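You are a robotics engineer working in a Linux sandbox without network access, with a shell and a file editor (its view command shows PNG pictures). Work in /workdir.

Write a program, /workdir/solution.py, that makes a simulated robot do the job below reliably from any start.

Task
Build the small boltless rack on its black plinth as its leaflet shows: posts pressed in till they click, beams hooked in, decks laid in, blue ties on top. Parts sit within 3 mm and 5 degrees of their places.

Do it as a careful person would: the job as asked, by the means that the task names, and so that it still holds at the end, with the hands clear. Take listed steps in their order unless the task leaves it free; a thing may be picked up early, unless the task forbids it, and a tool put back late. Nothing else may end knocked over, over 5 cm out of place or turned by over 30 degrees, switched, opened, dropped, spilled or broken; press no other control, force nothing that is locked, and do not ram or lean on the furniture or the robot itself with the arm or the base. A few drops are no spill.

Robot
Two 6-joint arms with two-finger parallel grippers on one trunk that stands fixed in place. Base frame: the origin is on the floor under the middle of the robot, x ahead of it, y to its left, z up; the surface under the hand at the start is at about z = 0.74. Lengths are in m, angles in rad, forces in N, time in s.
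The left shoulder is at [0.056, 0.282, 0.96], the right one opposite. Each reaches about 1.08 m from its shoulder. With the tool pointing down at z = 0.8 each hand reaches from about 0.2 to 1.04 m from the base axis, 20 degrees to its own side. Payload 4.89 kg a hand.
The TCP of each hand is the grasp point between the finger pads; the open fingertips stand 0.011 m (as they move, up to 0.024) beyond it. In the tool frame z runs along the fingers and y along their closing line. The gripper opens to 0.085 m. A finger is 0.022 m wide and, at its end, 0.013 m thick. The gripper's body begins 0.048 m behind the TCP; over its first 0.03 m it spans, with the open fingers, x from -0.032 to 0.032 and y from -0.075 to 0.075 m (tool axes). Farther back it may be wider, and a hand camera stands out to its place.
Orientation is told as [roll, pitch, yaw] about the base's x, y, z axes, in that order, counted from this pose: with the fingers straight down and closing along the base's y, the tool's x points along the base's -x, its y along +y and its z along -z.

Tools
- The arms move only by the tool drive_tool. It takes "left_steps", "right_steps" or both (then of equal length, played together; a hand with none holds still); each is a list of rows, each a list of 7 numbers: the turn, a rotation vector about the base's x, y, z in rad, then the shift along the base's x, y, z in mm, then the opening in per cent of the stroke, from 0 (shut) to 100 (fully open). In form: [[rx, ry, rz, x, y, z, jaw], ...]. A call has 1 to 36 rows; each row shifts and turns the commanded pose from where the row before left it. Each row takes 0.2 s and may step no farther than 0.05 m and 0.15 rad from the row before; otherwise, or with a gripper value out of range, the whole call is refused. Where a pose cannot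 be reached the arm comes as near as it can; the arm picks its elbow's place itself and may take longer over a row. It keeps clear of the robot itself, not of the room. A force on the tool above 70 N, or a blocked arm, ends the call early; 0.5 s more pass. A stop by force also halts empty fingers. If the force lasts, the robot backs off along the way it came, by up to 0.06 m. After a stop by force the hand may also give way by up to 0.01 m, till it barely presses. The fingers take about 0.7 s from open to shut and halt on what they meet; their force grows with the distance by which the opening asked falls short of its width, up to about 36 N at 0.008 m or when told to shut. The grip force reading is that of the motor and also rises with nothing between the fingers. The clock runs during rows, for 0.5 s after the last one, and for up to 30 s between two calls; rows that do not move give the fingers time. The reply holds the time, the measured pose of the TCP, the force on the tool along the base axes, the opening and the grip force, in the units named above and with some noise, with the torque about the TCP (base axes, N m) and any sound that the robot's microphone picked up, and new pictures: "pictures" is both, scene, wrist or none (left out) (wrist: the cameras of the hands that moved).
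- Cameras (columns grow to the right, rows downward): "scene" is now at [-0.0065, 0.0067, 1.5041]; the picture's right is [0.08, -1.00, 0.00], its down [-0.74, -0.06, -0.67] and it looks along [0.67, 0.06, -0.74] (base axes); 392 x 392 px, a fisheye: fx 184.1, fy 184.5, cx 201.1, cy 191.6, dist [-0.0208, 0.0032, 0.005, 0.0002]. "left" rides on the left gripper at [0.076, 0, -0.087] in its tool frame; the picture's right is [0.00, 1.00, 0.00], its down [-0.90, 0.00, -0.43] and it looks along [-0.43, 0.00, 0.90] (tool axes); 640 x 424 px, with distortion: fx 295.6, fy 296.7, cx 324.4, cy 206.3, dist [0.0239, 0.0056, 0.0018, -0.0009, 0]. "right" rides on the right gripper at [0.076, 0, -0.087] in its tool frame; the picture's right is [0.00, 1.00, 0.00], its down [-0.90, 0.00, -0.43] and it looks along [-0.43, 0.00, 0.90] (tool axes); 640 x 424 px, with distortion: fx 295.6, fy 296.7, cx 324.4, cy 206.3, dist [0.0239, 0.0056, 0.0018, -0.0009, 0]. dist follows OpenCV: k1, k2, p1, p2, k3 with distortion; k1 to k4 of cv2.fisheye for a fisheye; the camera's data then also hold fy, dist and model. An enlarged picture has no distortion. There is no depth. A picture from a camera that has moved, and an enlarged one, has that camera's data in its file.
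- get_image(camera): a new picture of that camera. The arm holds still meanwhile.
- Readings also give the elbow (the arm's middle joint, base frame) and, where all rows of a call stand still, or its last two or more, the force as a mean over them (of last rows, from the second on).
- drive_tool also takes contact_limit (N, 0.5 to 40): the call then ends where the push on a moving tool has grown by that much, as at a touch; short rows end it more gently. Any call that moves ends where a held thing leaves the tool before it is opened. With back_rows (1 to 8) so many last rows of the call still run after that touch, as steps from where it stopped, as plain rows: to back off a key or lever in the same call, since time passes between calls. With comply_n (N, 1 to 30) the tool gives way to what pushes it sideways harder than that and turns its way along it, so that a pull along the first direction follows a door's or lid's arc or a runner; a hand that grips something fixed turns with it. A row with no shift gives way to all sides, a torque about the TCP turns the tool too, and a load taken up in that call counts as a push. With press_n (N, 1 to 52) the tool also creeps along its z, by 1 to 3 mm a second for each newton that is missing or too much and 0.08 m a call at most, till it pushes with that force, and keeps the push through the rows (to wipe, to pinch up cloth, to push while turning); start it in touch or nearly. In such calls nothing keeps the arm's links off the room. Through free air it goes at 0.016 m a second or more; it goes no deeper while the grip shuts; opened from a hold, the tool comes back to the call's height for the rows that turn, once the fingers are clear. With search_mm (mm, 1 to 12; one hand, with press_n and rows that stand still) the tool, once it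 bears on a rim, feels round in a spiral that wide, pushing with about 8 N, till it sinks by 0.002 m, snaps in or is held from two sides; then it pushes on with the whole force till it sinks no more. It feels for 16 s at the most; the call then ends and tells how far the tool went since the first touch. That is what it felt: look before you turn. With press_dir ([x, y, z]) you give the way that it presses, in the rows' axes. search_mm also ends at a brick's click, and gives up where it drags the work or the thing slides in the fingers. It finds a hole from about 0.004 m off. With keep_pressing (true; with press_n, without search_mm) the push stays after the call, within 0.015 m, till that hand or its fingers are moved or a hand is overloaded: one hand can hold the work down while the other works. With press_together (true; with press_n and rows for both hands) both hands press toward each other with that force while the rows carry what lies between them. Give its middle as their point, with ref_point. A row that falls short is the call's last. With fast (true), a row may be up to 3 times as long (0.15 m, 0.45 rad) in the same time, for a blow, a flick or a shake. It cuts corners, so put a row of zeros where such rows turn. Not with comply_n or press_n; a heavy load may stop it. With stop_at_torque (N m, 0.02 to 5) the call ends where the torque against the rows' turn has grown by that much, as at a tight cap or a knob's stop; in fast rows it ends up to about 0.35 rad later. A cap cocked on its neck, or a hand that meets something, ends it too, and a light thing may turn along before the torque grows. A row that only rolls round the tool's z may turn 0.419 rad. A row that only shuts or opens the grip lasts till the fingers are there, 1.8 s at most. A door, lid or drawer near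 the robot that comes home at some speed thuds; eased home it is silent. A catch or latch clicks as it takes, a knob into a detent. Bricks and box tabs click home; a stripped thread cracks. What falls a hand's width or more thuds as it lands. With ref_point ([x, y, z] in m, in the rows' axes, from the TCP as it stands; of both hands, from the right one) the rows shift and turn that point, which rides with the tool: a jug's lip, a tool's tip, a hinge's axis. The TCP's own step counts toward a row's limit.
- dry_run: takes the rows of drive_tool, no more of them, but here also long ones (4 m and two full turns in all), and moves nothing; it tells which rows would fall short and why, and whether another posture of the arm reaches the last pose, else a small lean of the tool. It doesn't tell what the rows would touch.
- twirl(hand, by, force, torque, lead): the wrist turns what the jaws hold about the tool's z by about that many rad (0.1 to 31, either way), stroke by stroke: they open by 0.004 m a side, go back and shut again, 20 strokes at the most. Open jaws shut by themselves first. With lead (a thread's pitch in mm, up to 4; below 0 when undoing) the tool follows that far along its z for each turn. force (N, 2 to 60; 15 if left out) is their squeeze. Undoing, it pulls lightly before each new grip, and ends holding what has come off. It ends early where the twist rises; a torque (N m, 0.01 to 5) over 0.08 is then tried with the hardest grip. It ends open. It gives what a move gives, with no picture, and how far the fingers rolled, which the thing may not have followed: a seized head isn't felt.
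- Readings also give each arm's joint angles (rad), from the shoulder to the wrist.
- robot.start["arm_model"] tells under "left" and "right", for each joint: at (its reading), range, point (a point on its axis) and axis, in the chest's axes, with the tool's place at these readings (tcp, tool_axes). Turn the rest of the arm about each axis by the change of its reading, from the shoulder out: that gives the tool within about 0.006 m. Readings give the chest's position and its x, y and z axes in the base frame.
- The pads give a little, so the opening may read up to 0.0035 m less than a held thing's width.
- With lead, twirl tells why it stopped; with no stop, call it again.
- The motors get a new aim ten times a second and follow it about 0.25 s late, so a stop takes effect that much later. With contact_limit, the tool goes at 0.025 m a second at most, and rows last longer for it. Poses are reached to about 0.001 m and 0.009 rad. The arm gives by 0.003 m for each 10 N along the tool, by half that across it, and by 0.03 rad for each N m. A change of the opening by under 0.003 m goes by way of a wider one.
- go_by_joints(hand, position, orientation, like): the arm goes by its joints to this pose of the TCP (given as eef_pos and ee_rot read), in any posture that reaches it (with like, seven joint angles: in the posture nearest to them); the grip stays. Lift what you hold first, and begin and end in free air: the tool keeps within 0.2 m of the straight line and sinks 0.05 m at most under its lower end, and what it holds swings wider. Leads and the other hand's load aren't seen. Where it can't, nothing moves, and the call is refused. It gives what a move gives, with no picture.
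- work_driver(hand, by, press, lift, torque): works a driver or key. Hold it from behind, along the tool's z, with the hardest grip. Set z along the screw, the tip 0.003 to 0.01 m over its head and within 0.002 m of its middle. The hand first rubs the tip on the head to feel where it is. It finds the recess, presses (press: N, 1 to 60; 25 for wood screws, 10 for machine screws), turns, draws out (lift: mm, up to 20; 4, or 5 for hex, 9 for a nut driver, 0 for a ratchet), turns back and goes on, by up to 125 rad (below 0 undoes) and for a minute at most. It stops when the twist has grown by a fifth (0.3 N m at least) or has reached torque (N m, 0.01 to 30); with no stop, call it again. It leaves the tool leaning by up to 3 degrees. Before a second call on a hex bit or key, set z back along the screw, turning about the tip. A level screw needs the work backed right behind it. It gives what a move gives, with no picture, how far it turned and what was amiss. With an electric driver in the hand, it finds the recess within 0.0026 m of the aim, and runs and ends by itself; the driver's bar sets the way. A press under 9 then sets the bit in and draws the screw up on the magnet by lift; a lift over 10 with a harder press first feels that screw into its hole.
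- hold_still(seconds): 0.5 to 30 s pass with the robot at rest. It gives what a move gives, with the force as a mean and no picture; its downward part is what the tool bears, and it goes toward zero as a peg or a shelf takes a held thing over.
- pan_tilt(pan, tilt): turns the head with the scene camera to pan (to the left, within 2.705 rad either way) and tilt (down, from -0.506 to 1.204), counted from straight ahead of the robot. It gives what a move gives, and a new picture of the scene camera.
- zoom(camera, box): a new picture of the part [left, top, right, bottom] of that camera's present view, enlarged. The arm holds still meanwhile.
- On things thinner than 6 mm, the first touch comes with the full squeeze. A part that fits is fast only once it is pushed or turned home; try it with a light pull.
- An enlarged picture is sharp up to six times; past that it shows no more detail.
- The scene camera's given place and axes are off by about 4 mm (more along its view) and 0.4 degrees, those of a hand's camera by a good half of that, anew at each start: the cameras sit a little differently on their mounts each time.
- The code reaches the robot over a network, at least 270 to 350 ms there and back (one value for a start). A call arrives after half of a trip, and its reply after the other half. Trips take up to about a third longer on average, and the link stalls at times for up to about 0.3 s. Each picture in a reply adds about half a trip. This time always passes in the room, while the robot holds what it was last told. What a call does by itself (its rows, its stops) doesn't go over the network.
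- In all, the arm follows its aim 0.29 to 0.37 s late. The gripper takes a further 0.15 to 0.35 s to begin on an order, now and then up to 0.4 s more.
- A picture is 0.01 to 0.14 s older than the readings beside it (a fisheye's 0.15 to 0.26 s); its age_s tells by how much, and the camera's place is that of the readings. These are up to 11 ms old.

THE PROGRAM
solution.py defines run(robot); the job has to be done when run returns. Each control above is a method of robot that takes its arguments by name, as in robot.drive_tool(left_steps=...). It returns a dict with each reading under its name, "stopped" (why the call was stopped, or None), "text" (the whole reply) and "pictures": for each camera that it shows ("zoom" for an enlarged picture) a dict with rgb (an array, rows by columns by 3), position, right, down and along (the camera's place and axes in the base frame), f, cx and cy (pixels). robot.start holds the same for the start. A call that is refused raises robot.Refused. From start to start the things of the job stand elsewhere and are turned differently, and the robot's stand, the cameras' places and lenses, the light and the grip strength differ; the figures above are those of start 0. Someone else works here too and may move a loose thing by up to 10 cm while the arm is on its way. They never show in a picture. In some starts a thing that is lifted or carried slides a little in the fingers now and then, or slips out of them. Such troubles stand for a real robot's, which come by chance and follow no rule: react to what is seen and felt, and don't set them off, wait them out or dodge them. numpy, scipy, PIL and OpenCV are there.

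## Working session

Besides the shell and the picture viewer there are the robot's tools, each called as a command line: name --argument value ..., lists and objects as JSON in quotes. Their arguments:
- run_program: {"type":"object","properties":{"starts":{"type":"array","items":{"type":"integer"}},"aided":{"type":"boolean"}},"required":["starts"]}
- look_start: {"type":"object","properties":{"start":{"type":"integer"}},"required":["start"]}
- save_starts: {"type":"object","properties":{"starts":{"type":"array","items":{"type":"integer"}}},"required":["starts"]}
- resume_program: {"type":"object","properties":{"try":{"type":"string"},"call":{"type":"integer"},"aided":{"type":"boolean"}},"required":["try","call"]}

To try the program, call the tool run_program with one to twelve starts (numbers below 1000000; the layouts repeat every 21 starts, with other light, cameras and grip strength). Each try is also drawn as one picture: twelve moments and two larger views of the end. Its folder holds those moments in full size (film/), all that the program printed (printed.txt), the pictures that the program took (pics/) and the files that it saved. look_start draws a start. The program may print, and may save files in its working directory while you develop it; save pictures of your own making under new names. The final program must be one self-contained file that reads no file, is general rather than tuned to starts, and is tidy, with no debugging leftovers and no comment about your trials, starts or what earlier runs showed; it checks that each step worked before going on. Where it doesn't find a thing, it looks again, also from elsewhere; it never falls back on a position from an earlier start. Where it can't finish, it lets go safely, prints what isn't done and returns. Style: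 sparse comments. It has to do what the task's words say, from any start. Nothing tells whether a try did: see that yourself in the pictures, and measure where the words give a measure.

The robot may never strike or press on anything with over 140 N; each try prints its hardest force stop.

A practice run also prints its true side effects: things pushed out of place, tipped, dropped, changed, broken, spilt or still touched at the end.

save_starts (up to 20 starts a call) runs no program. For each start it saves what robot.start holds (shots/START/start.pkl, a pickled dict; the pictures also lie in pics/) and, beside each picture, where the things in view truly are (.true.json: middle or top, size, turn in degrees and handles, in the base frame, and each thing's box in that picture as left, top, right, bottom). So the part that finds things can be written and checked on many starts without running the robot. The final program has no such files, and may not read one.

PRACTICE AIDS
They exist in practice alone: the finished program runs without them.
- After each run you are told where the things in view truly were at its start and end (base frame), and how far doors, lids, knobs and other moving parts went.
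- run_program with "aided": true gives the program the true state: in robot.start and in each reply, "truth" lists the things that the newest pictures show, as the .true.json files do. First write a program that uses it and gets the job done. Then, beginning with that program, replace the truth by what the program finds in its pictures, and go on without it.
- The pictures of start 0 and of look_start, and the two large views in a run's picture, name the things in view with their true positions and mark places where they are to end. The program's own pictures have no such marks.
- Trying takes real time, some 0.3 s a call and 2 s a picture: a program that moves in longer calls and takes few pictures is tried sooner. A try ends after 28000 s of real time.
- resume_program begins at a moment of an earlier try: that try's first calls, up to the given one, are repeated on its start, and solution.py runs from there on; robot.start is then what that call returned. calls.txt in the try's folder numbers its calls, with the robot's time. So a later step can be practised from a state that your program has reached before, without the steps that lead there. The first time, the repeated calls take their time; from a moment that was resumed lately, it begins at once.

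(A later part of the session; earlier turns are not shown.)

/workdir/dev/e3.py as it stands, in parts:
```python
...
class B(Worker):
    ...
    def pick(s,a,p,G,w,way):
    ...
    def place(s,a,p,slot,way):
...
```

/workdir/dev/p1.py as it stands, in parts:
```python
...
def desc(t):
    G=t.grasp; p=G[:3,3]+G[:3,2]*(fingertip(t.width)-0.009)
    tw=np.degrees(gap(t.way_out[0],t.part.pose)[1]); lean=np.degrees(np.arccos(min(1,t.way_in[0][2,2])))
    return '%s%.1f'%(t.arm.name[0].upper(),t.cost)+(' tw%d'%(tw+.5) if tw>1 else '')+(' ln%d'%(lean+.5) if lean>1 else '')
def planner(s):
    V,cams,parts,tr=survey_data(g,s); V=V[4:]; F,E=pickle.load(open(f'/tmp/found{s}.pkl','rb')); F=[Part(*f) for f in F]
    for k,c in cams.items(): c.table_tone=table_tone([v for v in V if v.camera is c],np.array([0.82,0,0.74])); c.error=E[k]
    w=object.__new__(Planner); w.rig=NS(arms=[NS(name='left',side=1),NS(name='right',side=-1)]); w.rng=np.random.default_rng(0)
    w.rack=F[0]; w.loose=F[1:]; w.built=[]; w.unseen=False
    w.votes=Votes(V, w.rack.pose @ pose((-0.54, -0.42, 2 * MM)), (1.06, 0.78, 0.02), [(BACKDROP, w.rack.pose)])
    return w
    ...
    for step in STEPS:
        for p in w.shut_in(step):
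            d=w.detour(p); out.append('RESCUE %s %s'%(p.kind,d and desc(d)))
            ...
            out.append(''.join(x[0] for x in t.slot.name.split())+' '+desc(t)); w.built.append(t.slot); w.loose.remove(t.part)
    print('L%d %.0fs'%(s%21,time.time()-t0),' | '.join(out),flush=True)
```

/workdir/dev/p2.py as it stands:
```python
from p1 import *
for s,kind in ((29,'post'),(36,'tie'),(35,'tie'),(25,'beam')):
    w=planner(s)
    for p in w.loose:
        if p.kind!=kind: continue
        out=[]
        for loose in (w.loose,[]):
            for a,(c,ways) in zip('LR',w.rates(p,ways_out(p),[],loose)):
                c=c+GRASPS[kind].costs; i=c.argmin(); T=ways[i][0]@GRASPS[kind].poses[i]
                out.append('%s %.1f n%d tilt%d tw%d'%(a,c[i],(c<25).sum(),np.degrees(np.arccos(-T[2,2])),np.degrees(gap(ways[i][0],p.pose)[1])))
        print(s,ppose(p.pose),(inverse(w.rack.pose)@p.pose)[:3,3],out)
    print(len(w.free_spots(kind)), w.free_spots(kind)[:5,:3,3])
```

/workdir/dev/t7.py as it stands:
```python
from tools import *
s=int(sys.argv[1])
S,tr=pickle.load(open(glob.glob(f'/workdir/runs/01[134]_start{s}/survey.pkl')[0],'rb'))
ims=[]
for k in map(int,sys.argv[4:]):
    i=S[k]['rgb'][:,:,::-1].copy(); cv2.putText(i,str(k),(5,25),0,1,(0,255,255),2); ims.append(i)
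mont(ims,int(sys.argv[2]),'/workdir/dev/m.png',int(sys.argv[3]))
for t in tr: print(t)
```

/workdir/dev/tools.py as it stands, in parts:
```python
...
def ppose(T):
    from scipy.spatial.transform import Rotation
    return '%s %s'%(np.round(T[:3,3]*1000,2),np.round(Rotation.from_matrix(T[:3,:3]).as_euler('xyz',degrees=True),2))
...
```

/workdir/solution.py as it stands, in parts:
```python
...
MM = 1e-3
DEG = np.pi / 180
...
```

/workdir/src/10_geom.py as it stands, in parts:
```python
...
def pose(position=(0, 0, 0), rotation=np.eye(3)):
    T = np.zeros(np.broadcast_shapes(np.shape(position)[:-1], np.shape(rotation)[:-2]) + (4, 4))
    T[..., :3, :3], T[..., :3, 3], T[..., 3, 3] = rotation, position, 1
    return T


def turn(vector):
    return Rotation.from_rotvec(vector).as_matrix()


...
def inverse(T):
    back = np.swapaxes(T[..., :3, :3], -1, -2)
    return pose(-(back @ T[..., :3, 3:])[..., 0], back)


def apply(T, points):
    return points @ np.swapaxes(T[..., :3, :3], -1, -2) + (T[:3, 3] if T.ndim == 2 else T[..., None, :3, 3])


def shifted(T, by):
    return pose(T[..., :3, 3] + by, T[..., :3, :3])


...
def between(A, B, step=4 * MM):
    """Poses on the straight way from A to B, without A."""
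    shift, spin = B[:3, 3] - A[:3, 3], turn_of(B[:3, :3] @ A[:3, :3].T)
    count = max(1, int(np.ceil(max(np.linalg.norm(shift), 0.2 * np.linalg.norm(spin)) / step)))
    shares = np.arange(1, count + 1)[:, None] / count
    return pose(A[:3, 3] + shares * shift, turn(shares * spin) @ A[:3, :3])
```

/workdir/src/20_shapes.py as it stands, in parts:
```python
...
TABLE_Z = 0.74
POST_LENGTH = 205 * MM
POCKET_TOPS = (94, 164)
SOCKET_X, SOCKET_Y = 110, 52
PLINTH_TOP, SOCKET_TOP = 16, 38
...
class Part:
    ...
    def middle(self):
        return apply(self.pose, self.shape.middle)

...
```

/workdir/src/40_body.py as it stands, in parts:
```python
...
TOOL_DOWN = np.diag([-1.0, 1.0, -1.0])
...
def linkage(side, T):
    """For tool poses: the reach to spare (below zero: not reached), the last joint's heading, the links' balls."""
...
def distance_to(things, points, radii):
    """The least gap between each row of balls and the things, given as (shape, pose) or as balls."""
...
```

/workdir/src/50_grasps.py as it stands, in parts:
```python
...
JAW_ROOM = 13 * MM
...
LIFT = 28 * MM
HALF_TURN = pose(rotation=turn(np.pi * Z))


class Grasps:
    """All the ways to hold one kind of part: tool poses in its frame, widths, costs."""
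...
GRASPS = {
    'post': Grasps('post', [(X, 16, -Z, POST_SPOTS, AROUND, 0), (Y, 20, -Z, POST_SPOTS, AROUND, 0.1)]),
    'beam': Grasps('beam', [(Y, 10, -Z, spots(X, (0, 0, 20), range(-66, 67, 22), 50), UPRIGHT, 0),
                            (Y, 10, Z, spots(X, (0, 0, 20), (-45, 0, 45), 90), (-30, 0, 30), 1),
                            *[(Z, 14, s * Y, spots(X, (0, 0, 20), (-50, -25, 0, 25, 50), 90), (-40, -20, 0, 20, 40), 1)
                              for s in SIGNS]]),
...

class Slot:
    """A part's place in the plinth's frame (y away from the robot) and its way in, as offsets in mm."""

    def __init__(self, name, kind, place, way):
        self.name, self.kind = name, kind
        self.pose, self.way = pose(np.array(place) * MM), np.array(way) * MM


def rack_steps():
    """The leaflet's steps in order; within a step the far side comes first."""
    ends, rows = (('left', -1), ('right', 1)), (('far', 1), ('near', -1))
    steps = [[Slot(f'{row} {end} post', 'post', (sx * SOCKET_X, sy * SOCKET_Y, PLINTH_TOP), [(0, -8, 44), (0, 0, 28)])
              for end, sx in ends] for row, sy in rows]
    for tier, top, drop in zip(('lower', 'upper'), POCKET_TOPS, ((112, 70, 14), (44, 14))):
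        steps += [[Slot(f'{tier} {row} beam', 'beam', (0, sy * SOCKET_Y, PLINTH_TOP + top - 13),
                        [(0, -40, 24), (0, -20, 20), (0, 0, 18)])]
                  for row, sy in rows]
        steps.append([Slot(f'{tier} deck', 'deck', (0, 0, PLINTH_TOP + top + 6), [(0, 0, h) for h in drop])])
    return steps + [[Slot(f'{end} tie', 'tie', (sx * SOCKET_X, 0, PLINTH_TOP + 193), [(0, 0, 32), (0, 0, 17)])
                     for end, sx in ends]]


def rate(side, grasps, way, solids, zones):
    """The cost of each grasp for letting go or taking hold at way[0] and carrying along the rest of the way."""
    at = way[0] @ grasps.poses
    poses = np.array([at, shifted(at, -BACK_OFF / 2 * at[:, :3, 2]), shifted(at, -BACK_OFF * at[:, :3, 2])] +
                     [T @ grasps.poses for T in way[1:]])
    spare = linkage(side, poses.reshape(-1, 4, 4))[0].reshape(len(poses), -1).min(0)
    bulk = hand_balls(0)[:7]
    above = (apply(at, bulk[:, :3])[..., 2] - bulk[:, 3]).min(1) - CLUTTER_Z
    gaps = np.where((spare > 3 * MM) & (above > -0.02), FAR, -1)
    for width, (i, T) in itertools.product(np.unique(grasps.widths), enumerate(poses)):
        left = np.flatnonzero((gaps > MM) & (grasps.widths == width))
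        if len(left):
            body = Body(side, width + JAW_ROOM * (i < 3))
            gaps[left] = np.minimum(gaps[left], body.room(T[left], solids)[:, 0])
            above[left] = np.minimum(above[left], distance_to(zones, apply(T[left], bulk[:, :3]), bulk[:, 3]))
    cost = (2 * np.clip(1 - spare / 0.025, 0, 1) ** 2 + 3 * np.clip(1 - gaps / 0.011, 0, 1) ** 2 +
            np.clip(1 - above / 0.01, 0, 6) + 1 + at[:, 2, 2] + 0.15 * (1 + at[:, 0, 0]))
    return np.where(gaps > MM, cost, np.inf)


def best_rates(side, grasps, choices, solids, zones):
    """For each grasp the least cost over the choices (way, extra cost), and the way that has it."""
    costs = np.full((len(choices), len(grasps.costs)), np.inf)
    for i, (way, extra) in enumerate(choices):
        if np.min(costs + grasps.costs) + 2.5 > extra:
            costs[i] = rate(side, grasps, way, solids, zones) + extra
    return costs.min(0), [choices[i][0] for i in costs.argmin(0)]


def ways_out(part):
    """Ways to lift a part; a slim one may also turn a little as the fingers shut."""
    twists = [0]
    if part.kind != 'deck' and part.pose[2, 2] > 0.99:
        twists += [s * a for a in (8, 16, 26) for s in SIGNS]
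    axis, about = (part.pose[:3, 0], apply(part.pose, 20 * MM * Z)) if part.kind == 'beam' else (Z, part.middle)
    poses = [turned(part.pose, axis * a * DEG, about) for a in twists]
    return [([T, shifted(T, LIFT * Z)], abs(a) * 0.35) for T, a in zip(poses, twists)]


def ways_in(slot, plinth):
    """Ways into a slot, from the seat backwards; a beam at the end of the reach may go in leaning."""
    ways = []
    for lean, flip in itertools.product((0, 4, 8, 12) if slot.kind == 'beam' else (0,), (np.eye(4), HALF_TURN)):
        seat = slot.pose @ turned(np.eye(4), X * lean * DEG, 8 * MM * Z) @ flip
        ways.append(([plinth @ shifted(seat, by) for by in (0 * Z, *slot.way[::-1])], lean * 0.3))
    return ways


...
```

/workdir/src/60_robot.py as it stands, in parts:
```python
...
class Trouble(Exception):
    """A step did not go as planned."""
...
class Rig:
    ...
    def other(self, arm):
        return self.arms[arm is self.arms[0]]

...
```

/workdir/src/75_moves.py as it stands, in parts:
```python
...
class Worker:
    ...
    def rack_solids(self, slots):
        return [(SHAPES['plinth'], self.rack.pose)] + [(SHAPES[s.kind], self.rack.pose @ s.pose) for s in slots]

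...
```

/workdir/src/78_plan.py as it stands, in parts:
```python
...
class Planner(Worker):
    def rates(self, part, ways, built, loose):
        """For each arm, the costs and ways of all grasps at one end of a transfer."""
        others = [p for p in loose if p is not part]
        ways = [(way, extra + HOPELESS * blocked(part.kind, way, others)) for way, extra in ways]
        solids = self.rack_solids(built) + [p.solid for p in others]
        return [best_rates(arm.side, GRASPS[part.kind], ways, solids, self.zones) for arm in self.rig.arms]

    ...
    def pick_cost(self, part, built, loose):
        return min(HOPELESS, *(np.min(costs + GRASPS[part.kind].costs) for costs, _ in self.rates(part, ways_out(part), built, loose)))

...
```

```bash
cd /workdir/dev; sed -i 's/np.arccos(-T\[2,2\])/np.arccos(np.clip(-T[2,2],-1,1))/' p2.py; python3 p2.py
```

```text
29 [997.15 271.25 739.61] [-0.  0. 79.] [-0.326  0.133 -0.   ] ['L 0.2 n30 tilt30 tw0', 'R inf n0 tilt120 tw0', 'L 0.2 n36 tilt30 tw0', 'R inf n0 tilt120 tw0']
29 [743.01  65.76 740.38] [ 0.   -0.   81.13] [-0.124 -0.124  0.   ] ['L 0.0 n127 tilt0 tw0', 'R 0.0 n117 tilt0 tw0', 'L 0.0 n127 tilt0 tw0', 'R 0.0 n117 tilt0 tw0']
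29 [865.2  236.97 746.74] [ -0.38 -69.33 -88.19] [-0.293  0.     0.007] ['L 0.3 n145 tilt5 tw0', 'R inf n0 tilt100 tw0', 'L 0.3 n145 tilt5 tw0', 'R inf n0 tilt100 tw0']
29 [956.82 192.92 750.36] [ 90.11   0.24 101.65] [-0.248  0.091  0.01 ] ['L 2.7 n10 tilt14 tw0', 'R inf n0 tilt29 tw0', 'L 2.7 n15 tilt14 tw0', 'R inf n0 tilt29 tw0']
66 [[ 0.609  0.35   0.75 ]
 [ 0.965 -0.031  0.75 ]
 [ 0.973  0.074  0.75 ]
 [ 0.966  0.044  0.75 ]
 [ 0.985 -0.116  0.75 ]]
36 [1049.58  173.87  740.77] [  0.     0.   144.31] [-0.171  0.167  0.001] ['L inf n0 tilt54 tw0', 'R inf n0 tilt54 tw0', 'L 9.5 n27 tilt35 tw15', 'R inf n0 tilt54 tw0']
36 [682.29 263.88 740.55] [  0.    -0.   -12.23] [-0.239 -0.205  0.001] ['L 0.4 n119 tilt0 tw0', 'R 1.0 n58 tilt10 tw0', 'L 0.4 n310 tilt0 tw0', 'R 0.5 n146 tilt10 tw0']
706 [[0.625 0.309 0.74 ]
 [0.613 0.204 0.74 ]
 [0.632 0.263 0.74 ]
 [0.63  0.308 0.74 ]
 [0.668 0.371 0.74 ]]
35 [992.6  160.92 740.61] [ 0.   -0.   -4.99] [-0.292  0.045  0.001] ['L 6.8 n19 tilt44 tw8', 'R inf n0 tilt54 tw0', 'L 6.8 n98 tilt44 tw8', 'R 14.3 n2 tilt45 tw26']
35 [716.25 177.13 740.31] [ -0.     0.   114.03] [-0.259 -0.23   0.   ] ['L 0.3 n266 tilt0 tw0', 'R 0.3 n89 tilt0 tw0', 'L 0.3 n303 tilt0 tw0', 'R 0.3 n108 tilt0 tw0']
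378 [[0.548 0.03  0.74 ]
 [0.56  0.069 0.74 ]
 [0.567 0.052 0.74 ]
 [0.57  0.097 0.74 ]
 [0.555 0.1   0.74 ]]
25 [ 995.5  -114.29  740.53] [  0.    0.  -89.3] [-0.022  0.106  0.001] ['L inf n0 tilt54 tw0', 'R 4.9 n232 tilt36 tw7', 'L inf n0 tilt54 tw0', 'R 4.9 n232 tilt36 tw7']
25 [582.91 -94.81 745.29] [-87.52   0.13 -85.98] [-0.041 -0.307  0.005] ['L 3.7 n10 tilt2 tw0', 'R 3.7 n10 tilt2 tw0', 'L 3.7 n10 tilt2 tw0', 'R 3.7 n10 tilt2 tw0']
25 [ 690.79 -135.54  749.32] [-0.   -0.   89.99] [-0.    -0.199  0.009] ['L 0.5 n241 tilt0 tw0', 'R 0.5 n435 tilt0 tw0', 'L 0.1 n326 tilt0 tw0', 'R 0.1 n451 tilt0 tw0']
25 [ 727.67 -135.77  749.21] [-0.    0.   90.02] [-0.    -0.162  0.009] ['L 0.5 n250 tilt0 tw0', 'R 0.5 n450 tilt0 tw0', 'L 0.1 n290 tilt0 tw0', 'R 0.1 n451 tilt0 tw0']
190 [[0.77  0.014 0.74 ]
 [0.615 0.214 0.74 ]
 [0.75  0.219 0.74 ]
 [0.795 0.014 0.74 ]
 [0.805 0.014 0.74 ]]
```

```bash
cd /workdir/dev; cat > p2.py <<'E'
from p1 import *
w=planner(36); tie=max((p for p in w.loose if p.kind=='tie'),key=lambda p:p.middle[0]); posts=[p for p in w.loose if p.kind=='post']
for p in w.loose:
    if p.kind in('post','tie'): print(p.kind,p.middle,(inverse(w.rack.pose)@p.pose)[:3,3],'%.1f'%w.pick_cost(tie,[],[p]))
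for s in SLOTS[:4]: print(s.name,w.pick_cost(tie,[s],[]))
print(ppose(w.rack.pose))
c,ways=w.rates(tie,ways_out(tie),[],[])[0]; c=c+GRASPS['tie'].costs
for i in np.argsort(c)[:8]: T=ways[i][0]@GRASPS['tie'].poses[i]; print(c[i].round(1),ppose(T@pose(rotation=TOOL_DOWN)),linkage(1,T[None])[0],GRASPS['tie'].poses[i][:3,3])
E
python3 p2.py; python3 t7.py 36 2 700 7 11 >/dev/null
```

```text
tie [1.05  0.174 0.751] [-0.171  0.167  0.001] 9.5
tie [0.682 0.264 0.751] [-0.239 -0.205  0.001] 9.5
post [0.885 0.29  0.851] [-0.277 -0.004  0.008] 9.5
post [0.736 0.203 0.843] [-0.181 -0.148  0.001] 11.8
post [0.812 0.194 0.843] [-0.176 -0.071  0.001] 25.0
post [0.753 0.295 0.843] [-0.274 -0.136  0.   ] 9.7
far left post 25
far right post 9.497495762280268
near left post 25
near right post 9.497495762280268
[872.64  13.42 739.93] [  0.   -0.  -93.4]
9.5 [1005.48  139.02  773.56] [   0.     36.   -141.69] [0.006] [0.    0.056 0.033]
9.6 [1007.1   140.3   770.73] [   0.     36.   -141.69] [0.005] [0.    0.054 0.03 ]
9.7 [1003.54  137.49  771.45] [   0.     45.   -141.69] [0.013] [0.    0.059 0.031]
10.1 [1005.48  139.02  768.97] [   0.     45.   -141.69] [0.012] [0.    0.056 0.028]
10.5 [1008.94  141.76  767.49] [   0.     36.   -141.69] [0.004] [0.    0.052 0.027]
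10.9 [1019.47  157.64  773.56] [   0.     36.   -151.69] [0.017] [0.    0.034 0.033]
11.0 [1021.28  158.62  770.73] [   0.     36.   -151.69] [0.015] [0.    0.032 0.03 ]
11.1 [1005.48  139.02  773.56] [ -0.   -36.    38.31] [0.006] [0.    0.056 0.033]
```

View /workdir/dev/m.png

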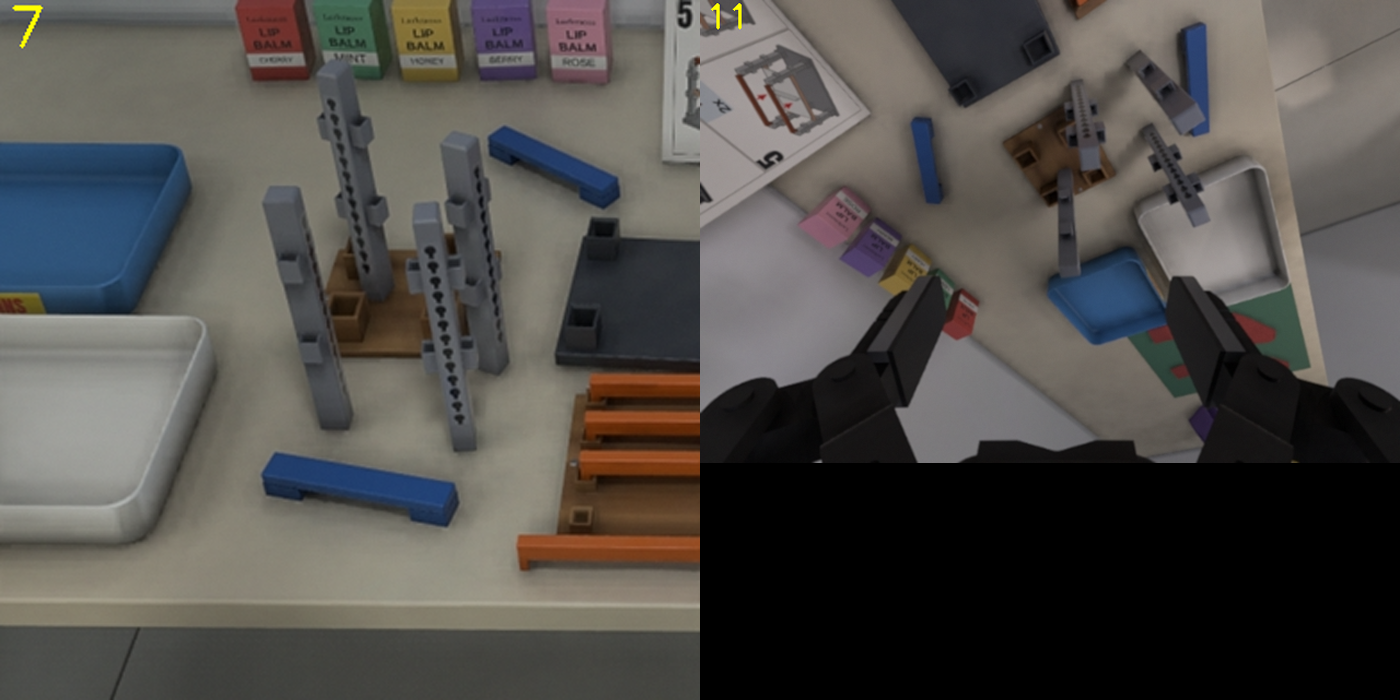

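```bash
cd /workdir; python3 - <<'E'
s=open('src/50_grasps.py').read()
a=s.index("class Slot:"); b=s.index("def rate(")
s=s[:a]+'''class Slot:
    """A part's place in the plinth's frame (y away from the robot) and its way in, as offsets in mm."""

    def __init__(self, name, kind, place, way):
        self.name, self.kind = f'{name} {kind}', kind
        self.pose, self.way = pose(np.array(place) * MM), np.array(way) * MM

    def behind(self, other):
        return self.pose[0, 3] == other.pose[0, 3] and self.pose[1, 3] > other.pose[1, 3]


def rack_steps():
    """The leaflet's steps in order."""
    ends, rows = (('left', -SOCKET_X), ('right', SOCKET_X)), (('far', SOCKET_Y), ('near', -SOCKET_Y))
    steps = [[Slot(f'{row} {end}', 'post', (x, y, PLINTH_TOP), [(0, -8, 44), (0, 0, 28)]) for row, y in rows for end, x in ends]]
    for tier, top, heights in zip(('lower', 'upper'), POCKET_TOPS, ((112, 70, 14), (44, 14))):
        steps.append([Slot(f'{tier} {row}', 'beam', (0, y, PLINTH_TOP + top - 13), [(0, -40, 24), (0, -20, 20), (0, 0, 18)])
                      for row, y in rows])
        steps.append([Slot(tier, 'deck', (0, 0, PLINTH_TOP + top + 6), np.outer(heights, Z))])
    return steps + [[Slot(end, 'tie', (x, 0, PLINTH_TOP + 193), [(0, 0, 32), (0, 0, 17)]) for end, x in ends]]


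'''+s[b:]
s=s.replace("    if part.kind != 'deck' and part.pose[2, 2] > 0.99:","    if part.kind != 'deck' and part.pose[2, 2] > 0.99 and part.pose[2, 3] < TABLE_Z + 4 * MM:")
s=s.replace("def rate(side, grasps, way, solids, zones):","def rate(side, grasps, way, jaw_room, solids, zones):").replace("width + JAW_ROOM * (i < 3)","width + jaw_room * (i < 3)")
s=s.replace('''    """For each grasp the least cost over the choices (way, extra cost), and the way that has it."""
    costs = np.full((len(choices), len(grasps.costs)), np.inf)
    for i, (way, extra) in enumerate(choices):
        if np.min(costs + grasps.costs) + 2.5 > extra:
            costs[i] = rate(side, grasps, way, solids, zones) + extra
    return costs.min(0), [choices[i][0] for i in costs.argmin(0)]''','''    """For each grasp the least cost over the ways, and the way that has it."""
    costs = np.full((len(ways), len(grasps.costs)), np.inf)
    for i, way in enumerate(ways):
        if np.min(costs + grasps.costs) + 2.5 > way.cost:
            costs[i] = rate(side, grasps, way, solids, zones) + way.cost
    return costs.min(0), [ways[i] for i in costs.argmin(0)]''').replace("def best_rates(side, grasps, choices,","def best_rates(side, grasps, ways,")
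s=s.replace("def rate(side, grasps, way, jaw_room, solids, zones):","def rate(side, grasps, way, solids, zones):").replace("width + jaw_room * (i < 3)","width + way.jaw_room * (i < 3)")
s=s.replace("at way[0] and carrying along the rest of the way","at the way's first pose and carrying along the rest").replace("at = way[0] @ grasps.poses","at = way.poses[0] @ grasps.poses").replace("for T in way[1:]])","for T in way.poses[1:]])")
s=s.replace("return [([T, shifted(T, LIFT * Z)], abs(a) * 0.35) for T, a in zip(poses, twists)]","return [Way([T, shifted(T, LIFT * Z)], abs(a) * 0.3, JAW_ROOM + abs(a) * 0.4 * MM) for T, a in zip(poses, twists)]")
s=s.replace("ways.append(([plinth @ shifted(seat, by) for by in (0 * Z, *slot.way[::-1])], lean * 0.3))","ways.append(Way([plinth @ shifted(seat, by) for by in (0 * Z, *slot.way[::-1])], lean * 0.3))")
s=s.replace("HALF_TURN = pose(rotation=turn(np.pi * Z))\n","HALF_TURN = pose(rotation=turn(np.pi * Z))\n\nWay = namedtuple('Way', 'poses cost jaw_room', defaults=(0, JAW_ROOM))\n")
open('src/50_grasps.py','w').write(s)
E
cat > src/78_plan.py <<'E'


# ---------------------------------------------------------------- choosing what to move

Transfer = namedtuple('Transfer', 'cost arm part grasp width way_out way_in slot')
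STEPS = rack_steps()
SLOTS = [slot for step in STEPS for slot in step]
HOPELESS = 25


def blocked(kind, poses, solids):
    """Whether a part would run into one of the solids along these poses."""
    poses = np.concatenate([between(A, B, 8 * MM) for A, B in zip(poses, poses[1:])])
    return distance_to(solids, apply(poses, CORES[kind][0]), 0).min() < 2 * MM


class Planner(Worker):
    def rates(self, part, ways, built, loose):
        """For each arm, the costs and ways of all grasps at one end of a transfer."""
        others = [p.solid for p in loose if p is not part]
        ways = [way._replace(cost=way.cost + HOPELESS * blocked(part.kind, way.poses, others)) for way in ways]
        return [best_rates(arm.side, GRASPS[part.kind], ways, self.rack_solids(built) + others, self.zones)
                for arm in self.rig.arms]

    def cheapest(self, part, picks, places, slot=None):
        grasps = GRASPS[part.kind]
        costs = np.array([pick[0] + place[0] for pick, place in zip(picks, places)]) + grasps.costs + part.shunned
        a, i = np.unravel_index(costs.argmin(), costs.shape)
        return Transfer(min(costs[a, i], HOPELESS), self.rig.arms[a], part, grasps.poses[i], grasps.widths[i],
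                        picks[a][1][i], places[a][1][i], slot)

    def pick_cost(self, part, built, loose):
        rates = self.rates(part, ways_out(part), built, loose)
        return min(HOPELESS, *(np.min(costs + GRASPS[part.kind].costs) for costs, _ in rates))

    def open_slots(self, kind):
        return [s for s in SLOTS if s.kind == kind and s not in self.built]

    def state_before(self, slot):
        """What will be built, and what of other kinds will still lie about, when it is this slot's turn."""
        earlier = SLOTS[:SLOTS.index(slot)]
        later_kinds = {s.kind for s in SLOTS if s not in earlier} - {slot.kind}
        return {*self.built, *earlier}, [p for p in self.loose if p.kind in later_kinds]

    def later_costs(self, parts, slots):
        """What it will cost to bring each of the parts to each of the slots."""
        costs = np.zeros((len(parts), len(slots)))
        for j, slot in enumerate(slots if len(parts) > 1 else ()):
            state = self.state_before(slot)
            places = self.rates(parts[0], ways_in(slot, self.rack.pose), *state)
            for i, part in enumerate(parts):
                costs[i, j] = self.cheapest(part, self.rates(part, ways_out(part), *state), places).cost
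        return costs

    def at_risk(self, step):
        """Parts of other kinds that this step would put out of reach."""
        near = [p for p in self.loose if p.kind != step[0].kind and np.linalg.norm(p.middle - self.rack.middle) < 0.33]
        after = [self.pick_cost(p, self.built + step, []) for p in near]
        return [p for p, cost in zip(near, after) if cost > 10 and cost > self.pick_cost(p, self.built, []) + 4]

    def next_transfer(self, step):
        """The best move for the open slots of a step, bearing in mind the parts that come after."""
        parts, slots = [p for p in self.loose if p.kind == step[0].kind], self.open_slots(step[0].kind)
        later, risky, options = self.later_costs(parts, slots), self.at_risk(step), []
        for i, part in enumerate(parts):
            picks = self.rates(part, ways_out(part), self.built, self.loose)
            for slot in (s for s in step if not any(other.behind(s) for other in step)):
                places = self.rates(part, ways_in(slot, self.rack.pose), self.built, self.loose)
                transfer = self.cheapest(part, picks, places, slot)
                rest = np.delete(np.delete(later, i, 0), slots.index(slot), 1)
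                shut = [self.pick_cost(p, self.built + [slot], set(self.loose) - {part}) for p in risky]
                total = 0.9 * transfer.cost + rest[linear_sum_assignment(rest)].sum() + sum(shut)
                options.append((transfer.cost == HOPELESS, total, shut, transfer))
        _, _, shut, transfer = min(options, key=lambda option: option[:2])
        first = [p for p, cost in zip(risky, shut) if cost > self.pick_cost(p, self.built, self.loose) + 2 or len(step) == 1]
        if transfer.cost > 12:
            first += [transfer.part] + [p for p in parts if p is not transfer.part]
        if transfer.cost == HOPELESS:
            ends = [transfer.part.middle, (self.rack.pose @ transfer.slot.pose)[:3, 3]]
            first += sorted(set(self.loose) - set(parts), key=lambda p: cdist([p.middle], ends).min())[:2]
        for part in first:
            detour = self.detour(part, transfer.cost - 2 if part in parts else HOPELESS, part in parts)
            if detour:
                return detour
        if transfer.cost == HOPELESS:
            raise Trouble(f'no way to bring a {transfer.slot.kind} to its place')
        return transfer

    def free_spots(self, part, briefly):
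        """Poses in which the part can rest on bare table, the handiest first; for a short while also on the plinth."""
        count, corner, shape = 6000, self.votes.corner, part.shape
        room = ndimage.distance_transform_edt(self.votes.bare) * VOXEL
        places = apply(corner, self.rng.random((count, 3)) * [*room.shape, 0] * VOXEL) * [1, 1, 0] + TABLE_Z * Z
        on_plinth = np.arange(count) < 12 * briefly
        places[on_plinth] = apply(self.rack.pose, self.rng.uniform(-1, 1, (on_plinth.sum(), 3)) * [0.03, 0.02, 0] + PLINTH_TOP * MM * Z)
        rest = pose((0, POST_LENGTH / 2, 10 * MM), turn(90 * DEG * X)) if part.kind == 'post' else np.eye(4)
        poses = pose(places, turn(np.outer(self.rng.uniform(0, 2 * np.pi, count), Z))) @ rest
        under = apply(inverse(corner) @ poses, shape.points[::9]).T[:2] / VOXEL
        poses = poses[on_plinth | (ndimage.map_coordinates(room, under, order=1).min(0) > 0.009)]
        solids = self.rack_solids(self.built) + [p.solid for p in self.loose if p is not part]
        poses = poses[distance_to(solids, apply(shifted(poses, 8 * MM * Z), shape.points[::3]), 0) > 7 * MM]
        return poses[np.argsort(poses[:, 0, 3] - 20 * poses[:, 2, 3] + self.rng.uniform(0, 0.3, len(poses)))]

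    def detour(self, part, least, briefly):
        """A transfer to a free spot from which the part can be built in, if that costs less than the given least."""
        picks, best = self.rates(part, ways_out(part), self.built, self.loose), None
        states = [(self.state_before(s), s) for s in self.open_slots(part.kind)[:2]]
        onward = [(state, self.rates(part, ways_in(slot, self.rack.pose), *state)) for state, slot in states]
        for T in self.free_spots(part, briefly)[:50]:
            ways = [Way([T, shifted(T, LIFT * Z)])]
            transfer = self.cheapest(part, picks, self.rates(part, ways, self.built, self.loose))
            if transfer.cost < least:
                cost = transfer.cost + min(self.cheapest(Part(part.kind, T), self.rates(part, ways, *state), places).cost
                                           for state, places in onward)
                if cost < least:
                    best, least = transfer, cost
        return best
E
python3 - <<'E'
s=open('/workdir/dev/p1.py').read()
s=s.replace("t.way_out[0]","t.way_out.poses[0]").replace("t.way_in[0]","t.way_in.poses[0]")
a=s.index("        for p in w.shut_in"); b=s.index("    print('L%d")
s=s[:a]+'''        for _ in range(8):
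            op=[q for q in step if q not in w.built]
            if not op: break
            try: t=w.next_transfer(op)
            except Trouble as e: out.append(str(e).upper()); w.built.append(op[0]); continue
            if t.slot is None: out.append('DETOUR %s %s %s'%(t.part.kind,desc(t),(inverse(w.rack.pose)@t.way_in.poses[0])[:3,3])); t.part.pose=t.way_in.poses[0]; continue
            out.append(''.join(x[0] for x in t.slot.name.split())+' '+desc(t)); w.built.append(t.slot); w.loose.remove(t.part)
'''+s[b:]
open('/workdir/dev/p1.py','w').write(s)
E
cd dev; timeout 570 python3 p1.py 29 25 26 27 28 30 31 32 > /tmp/a & timeout 570 python3 p1.py 36 35 33 34 39 40 41 >/tmp/b; wait; cat /tmp/a /tmp/b
```

```text
L8 69s flp L0.3 | nlp L0.7 | frp R0.1 | DETOUR beam L0.6 [-0.333 -0.121  0.   ] | DETOUR beam R0.2 [0.388 0.031 0.   ] | NO WAY TO BRING A POST TO ITS PLACE | lfb R2.1 ln4 | lnb L0.4 | ld R0.0 | ufb R1.2 | unb R0.2 | ud R0.0 | rt R2.9 | lt L0.5
L4 54s flp R0.3 | nlp L0.1 | DETOUR beam R4.8 tw8 [-0.148 -0.11   0.   ] | frp R0.1 | nrp R0.0 | lfb R2.2 ln4 | lnb R0.3 | ld R0.1 | ufb R2.1 | unb L4.9 | ud R0.0 | lt R0.7 | rt R0.5
L5 55s flp L0.9 | frp R0.4 | nlp L0.1 | nrp L0.1 | lfb R0.1 | lnb L0.4 | ld L0.1 | ufb R0.4 | unb L0.1 | ud L0.1 | lt L0.5 | rt L0.4
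L6 55s flp L6.9 tw16 | frp L0.4 | nlp L0.2 | nrp L0.1 | lfb L0.4 | lnb L0.4 | ld L0.1 | ufb R0.4 | unb L0.1 | ud L0.1 | lt L0.4 | rt L0.3
L7 46s flp L0.4 | frp R0.1 | nlp L0.1 | nrp R0.0 | lfb R2.4 ln4 | lnb R0.7 | ld R0.0 | ufb R5.0 ln4 | unb R0.3 | ud R0.0 | lt R2.2 | rt R0.6
L9 42s flp L0.7 | nlp L0.6 | frp R0.1 | nrp R0.0 | lfb R3.5 ln8 | lnb R0.6 | ld R0.3 | ufb R2.8 ln4 | unb R0.3 | ud R0.3 | lt L0.7 | rt R0.4
L10 46s frp R0.1 | nrp R0.1 | flp L0.1 | nlp L0.1 | lfb L3.9 ln8 | lnb R0.7 | ld R0.3 | ufb L1.5 | unb R0.3 | ud R0.3 | rt R0.5 | lt L0.3
L11 40s flp L0.7 | frp R0.3 | nlp L0.1 | nrp R0.0 | lfb R4.4 ln12 | lnb R0.6 | ld R0.4 | ufb R4.5 ln8 | unb R0.3 | ud R0.4 | lt L0.9 | rt R0.5
L15 53s flp L0.2 | frp R0.1 | nrp L0.2 | nlp L0.0 | lfb L3.7 ln8 | lnb L0.6 | ld R0.5 | ufb R1.9 | unb R0.3 | ud L0.3 | lt L0.5 | NO WAY TO BRING A TIE TO ITS PLACE
L14 39s flp L0.7 | frp R0.5 | nlp L0.9 | nrp R0.1 | lfb R1.9 | lnb R0.6 | ld R0.0 | ufb R0.9 | unb R0.3 | ud R0.0 | lt L6.8 tw16 | rt R0.3
L12 56s flp L0.4 | frp L0.2 | nlp L0.1 | nrp L0.1 | lfb L0.1 | lnb L0.4 | ld L0.1 | ufb L0.4 | unb L0.1 | ud L0.1 | lt L0.4 | rt L0.3
L13 50s frp R0.7 | flp L1.2 | nlp L0.1 | nrp R0.1 | lfb R1.2 | lnb R0.6 | ld R0.0 | ufb R1.3 | unb R0.3 | ud R0.0 | lt L0.8 | rt R0.3
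L18 48s flp L0.5 | nlp L0.1 | frp R0.1 | nrp L1.1 | lfb R3.1 ln8 | lnb R0.6 | ld R0.2 | ufb R3.0 ln4 | unb R0.3 | ud R0.0 | lt L0.8 | rt R0.6
L19 52s frp R0.3 | nrp R0.2 | flp L0.2 | nlp L0.1 | lfb L4.4 ln12 | lnb L0.3 | ld R0.5 | ufb L3.1 ln4 | unb L0.3 | ud L0.4 | rt R0.5 | lt L0.4
L20 45s flp L0.4 | nlp L0.7 | frp R0.2 | nrp L0.3 | lfb R2.3 ln4 | lnb R0.3 | ld R0.1 | ufb R1.0 | unb R0.3 | ud R0.1 | lt L0.8 | rt R0.4
```

```bash
cd /workdir/dev; cat > p2.py <<'E'
from p1 import *
w=planner(36); tie=max((p for p in w.loose if p.kind=='tie'),key=lambda p:p.middle[0]); posts=[p for p in w.loose if p.kind=='post']
print(w.pick_cost(tie,[],[]),w.pick_cost(tie,SLOTS[:4],[]),np.linalg.norm(tie.middle-w.rack.middle),w.at_risk(SLOTS[:4]))
w=planner(29); post=max((p for p in w.loose if p.kind=='post'),key=lambda p:p.middle[0]); w.loose=[p for p in w.loose if p.kind!='post' or p is post]; w.built=[SLOTS[0],SLOTS[1],SLOTS[2]]
picks=w.rates(post,ways_out(post),w.built,w.loose); c=picks[0][0]
for i in np.flatnonzero(c<25): G=GRASPS['post'].poses[i]; print(c[i].round(1),GRASPS['post'].costs[i],G[:3,3],G[:3,2])
places=w.rates(post,ways_in(SLOTS[3],w.rack.pose),w.built,w.loose)
for T in w.free_spots(post,True)[:25]:
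    ways=[Way([T,shifted(T,LIFT*Z)])]; r=w.rates(post,ways,w.built,w.loose)
    print(apply(inverse(w.rack.pose)@T,post.shape.middle),T[:2,2],w.cheapest(post,picks,r).cost,w.cheapest(post,r,places).cost)
E
python3 p2.py
```

```text
8.65952442835915 25 0.23904657664664705 [<Part object at 0x7fd338d97f70>]
4.2 1.0 [0.    0.015 0.105] [ 0.    -0.707  0.707]
4.1 1.7 [0.    0.015 0.035] [ 0.    -0.707  0.707]
1.9 1.7 [0.    0.018 0.04 ] [ 0.    -0.866  0.5  ]
2.6 1.7 [0.    0.018 0.04 ] [ 0.    -0.866  0.5  ]
2.9 1.25 [0.    0.017 0.045] [ 0.    -0.966  0.259]
1.6 1.7 [0.    0.02  0.045] [ 0.    -0.966  0.259]
2.6 1.25 [0.    0.017 0.045] [ 0.    -0.966  0.259]
1.3 1.7 [0.    0.02  0.045] [ 0.    -0.966  0.259]
4.1 1.9 [0.    0.015 0.002] [ 0.    -0.707  0.707]
1.9 1.9 [0.    0.018 0.007] [ 0.    -0.866  0.5  ]
2.6 1.9 [0.    0.018 0.007] [ 0.    -0.866  0.5  ]
2.4 1.45 [0.    0.017 0.012] [ 0.    -0.966  0.259]
1.1 1.9 [0.    0.02  0.012] [ 0.    -0.966  0.259]
2.1 1.45 [0.    0.017 0.012] [ 0.    -0.966  0.259]
0.8 1.9 [0.    0.02  0.012] [ 0.    -0.966  0.259]
[0.016 0.003 0.026] [-0.029 -1.   ] 25 3.750628786587881
[-0.018 -0.013  0.026] [-0.709  0.705] 25 25
[-0.006  0.002  0.026] [ 0.755 -0.655] 25 25
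[-0.003 -0.     0.026] [ 0.816 -0.578] 25 25
[-0.016 -0.02   0.026] [-0.327 -0.945] 25 2.4201809878617437
[0.021 0.014 0.026] [-0.956 -0.293] 25 2.750850609046255
[-0.196  0.205  0.01 ] [0.999 0.05 ] 3.777971946220685 25
[ 0.391 -0.027  0.01 ] [-0.998  0.066] 25 25
[-0.076  0.129  0.01 ] [0.145 0.989] 25 25
[-0.004  0.109  0.01 ] [-0.028 -1.   ] 25 25
[-0.198  0.201  0.01 ] [-0.987 -0.162] 25 3.457046186103378
[-0.188  0.213  0.01 ] [-0.863 -0.505] 25 25
[-0.212  0.207  0.01 ] [-0.904 -0.427] 25 25
[-0.041  0.116  0.01 ] [-0.016 -1.   ] 25 25
[-0.2    0.227  0.01 ] [-0.818 -0.575] 25 25
[-0.205  0.203  0.01 ] [-0.978 -0.207] 25 3.2154876601782147
```

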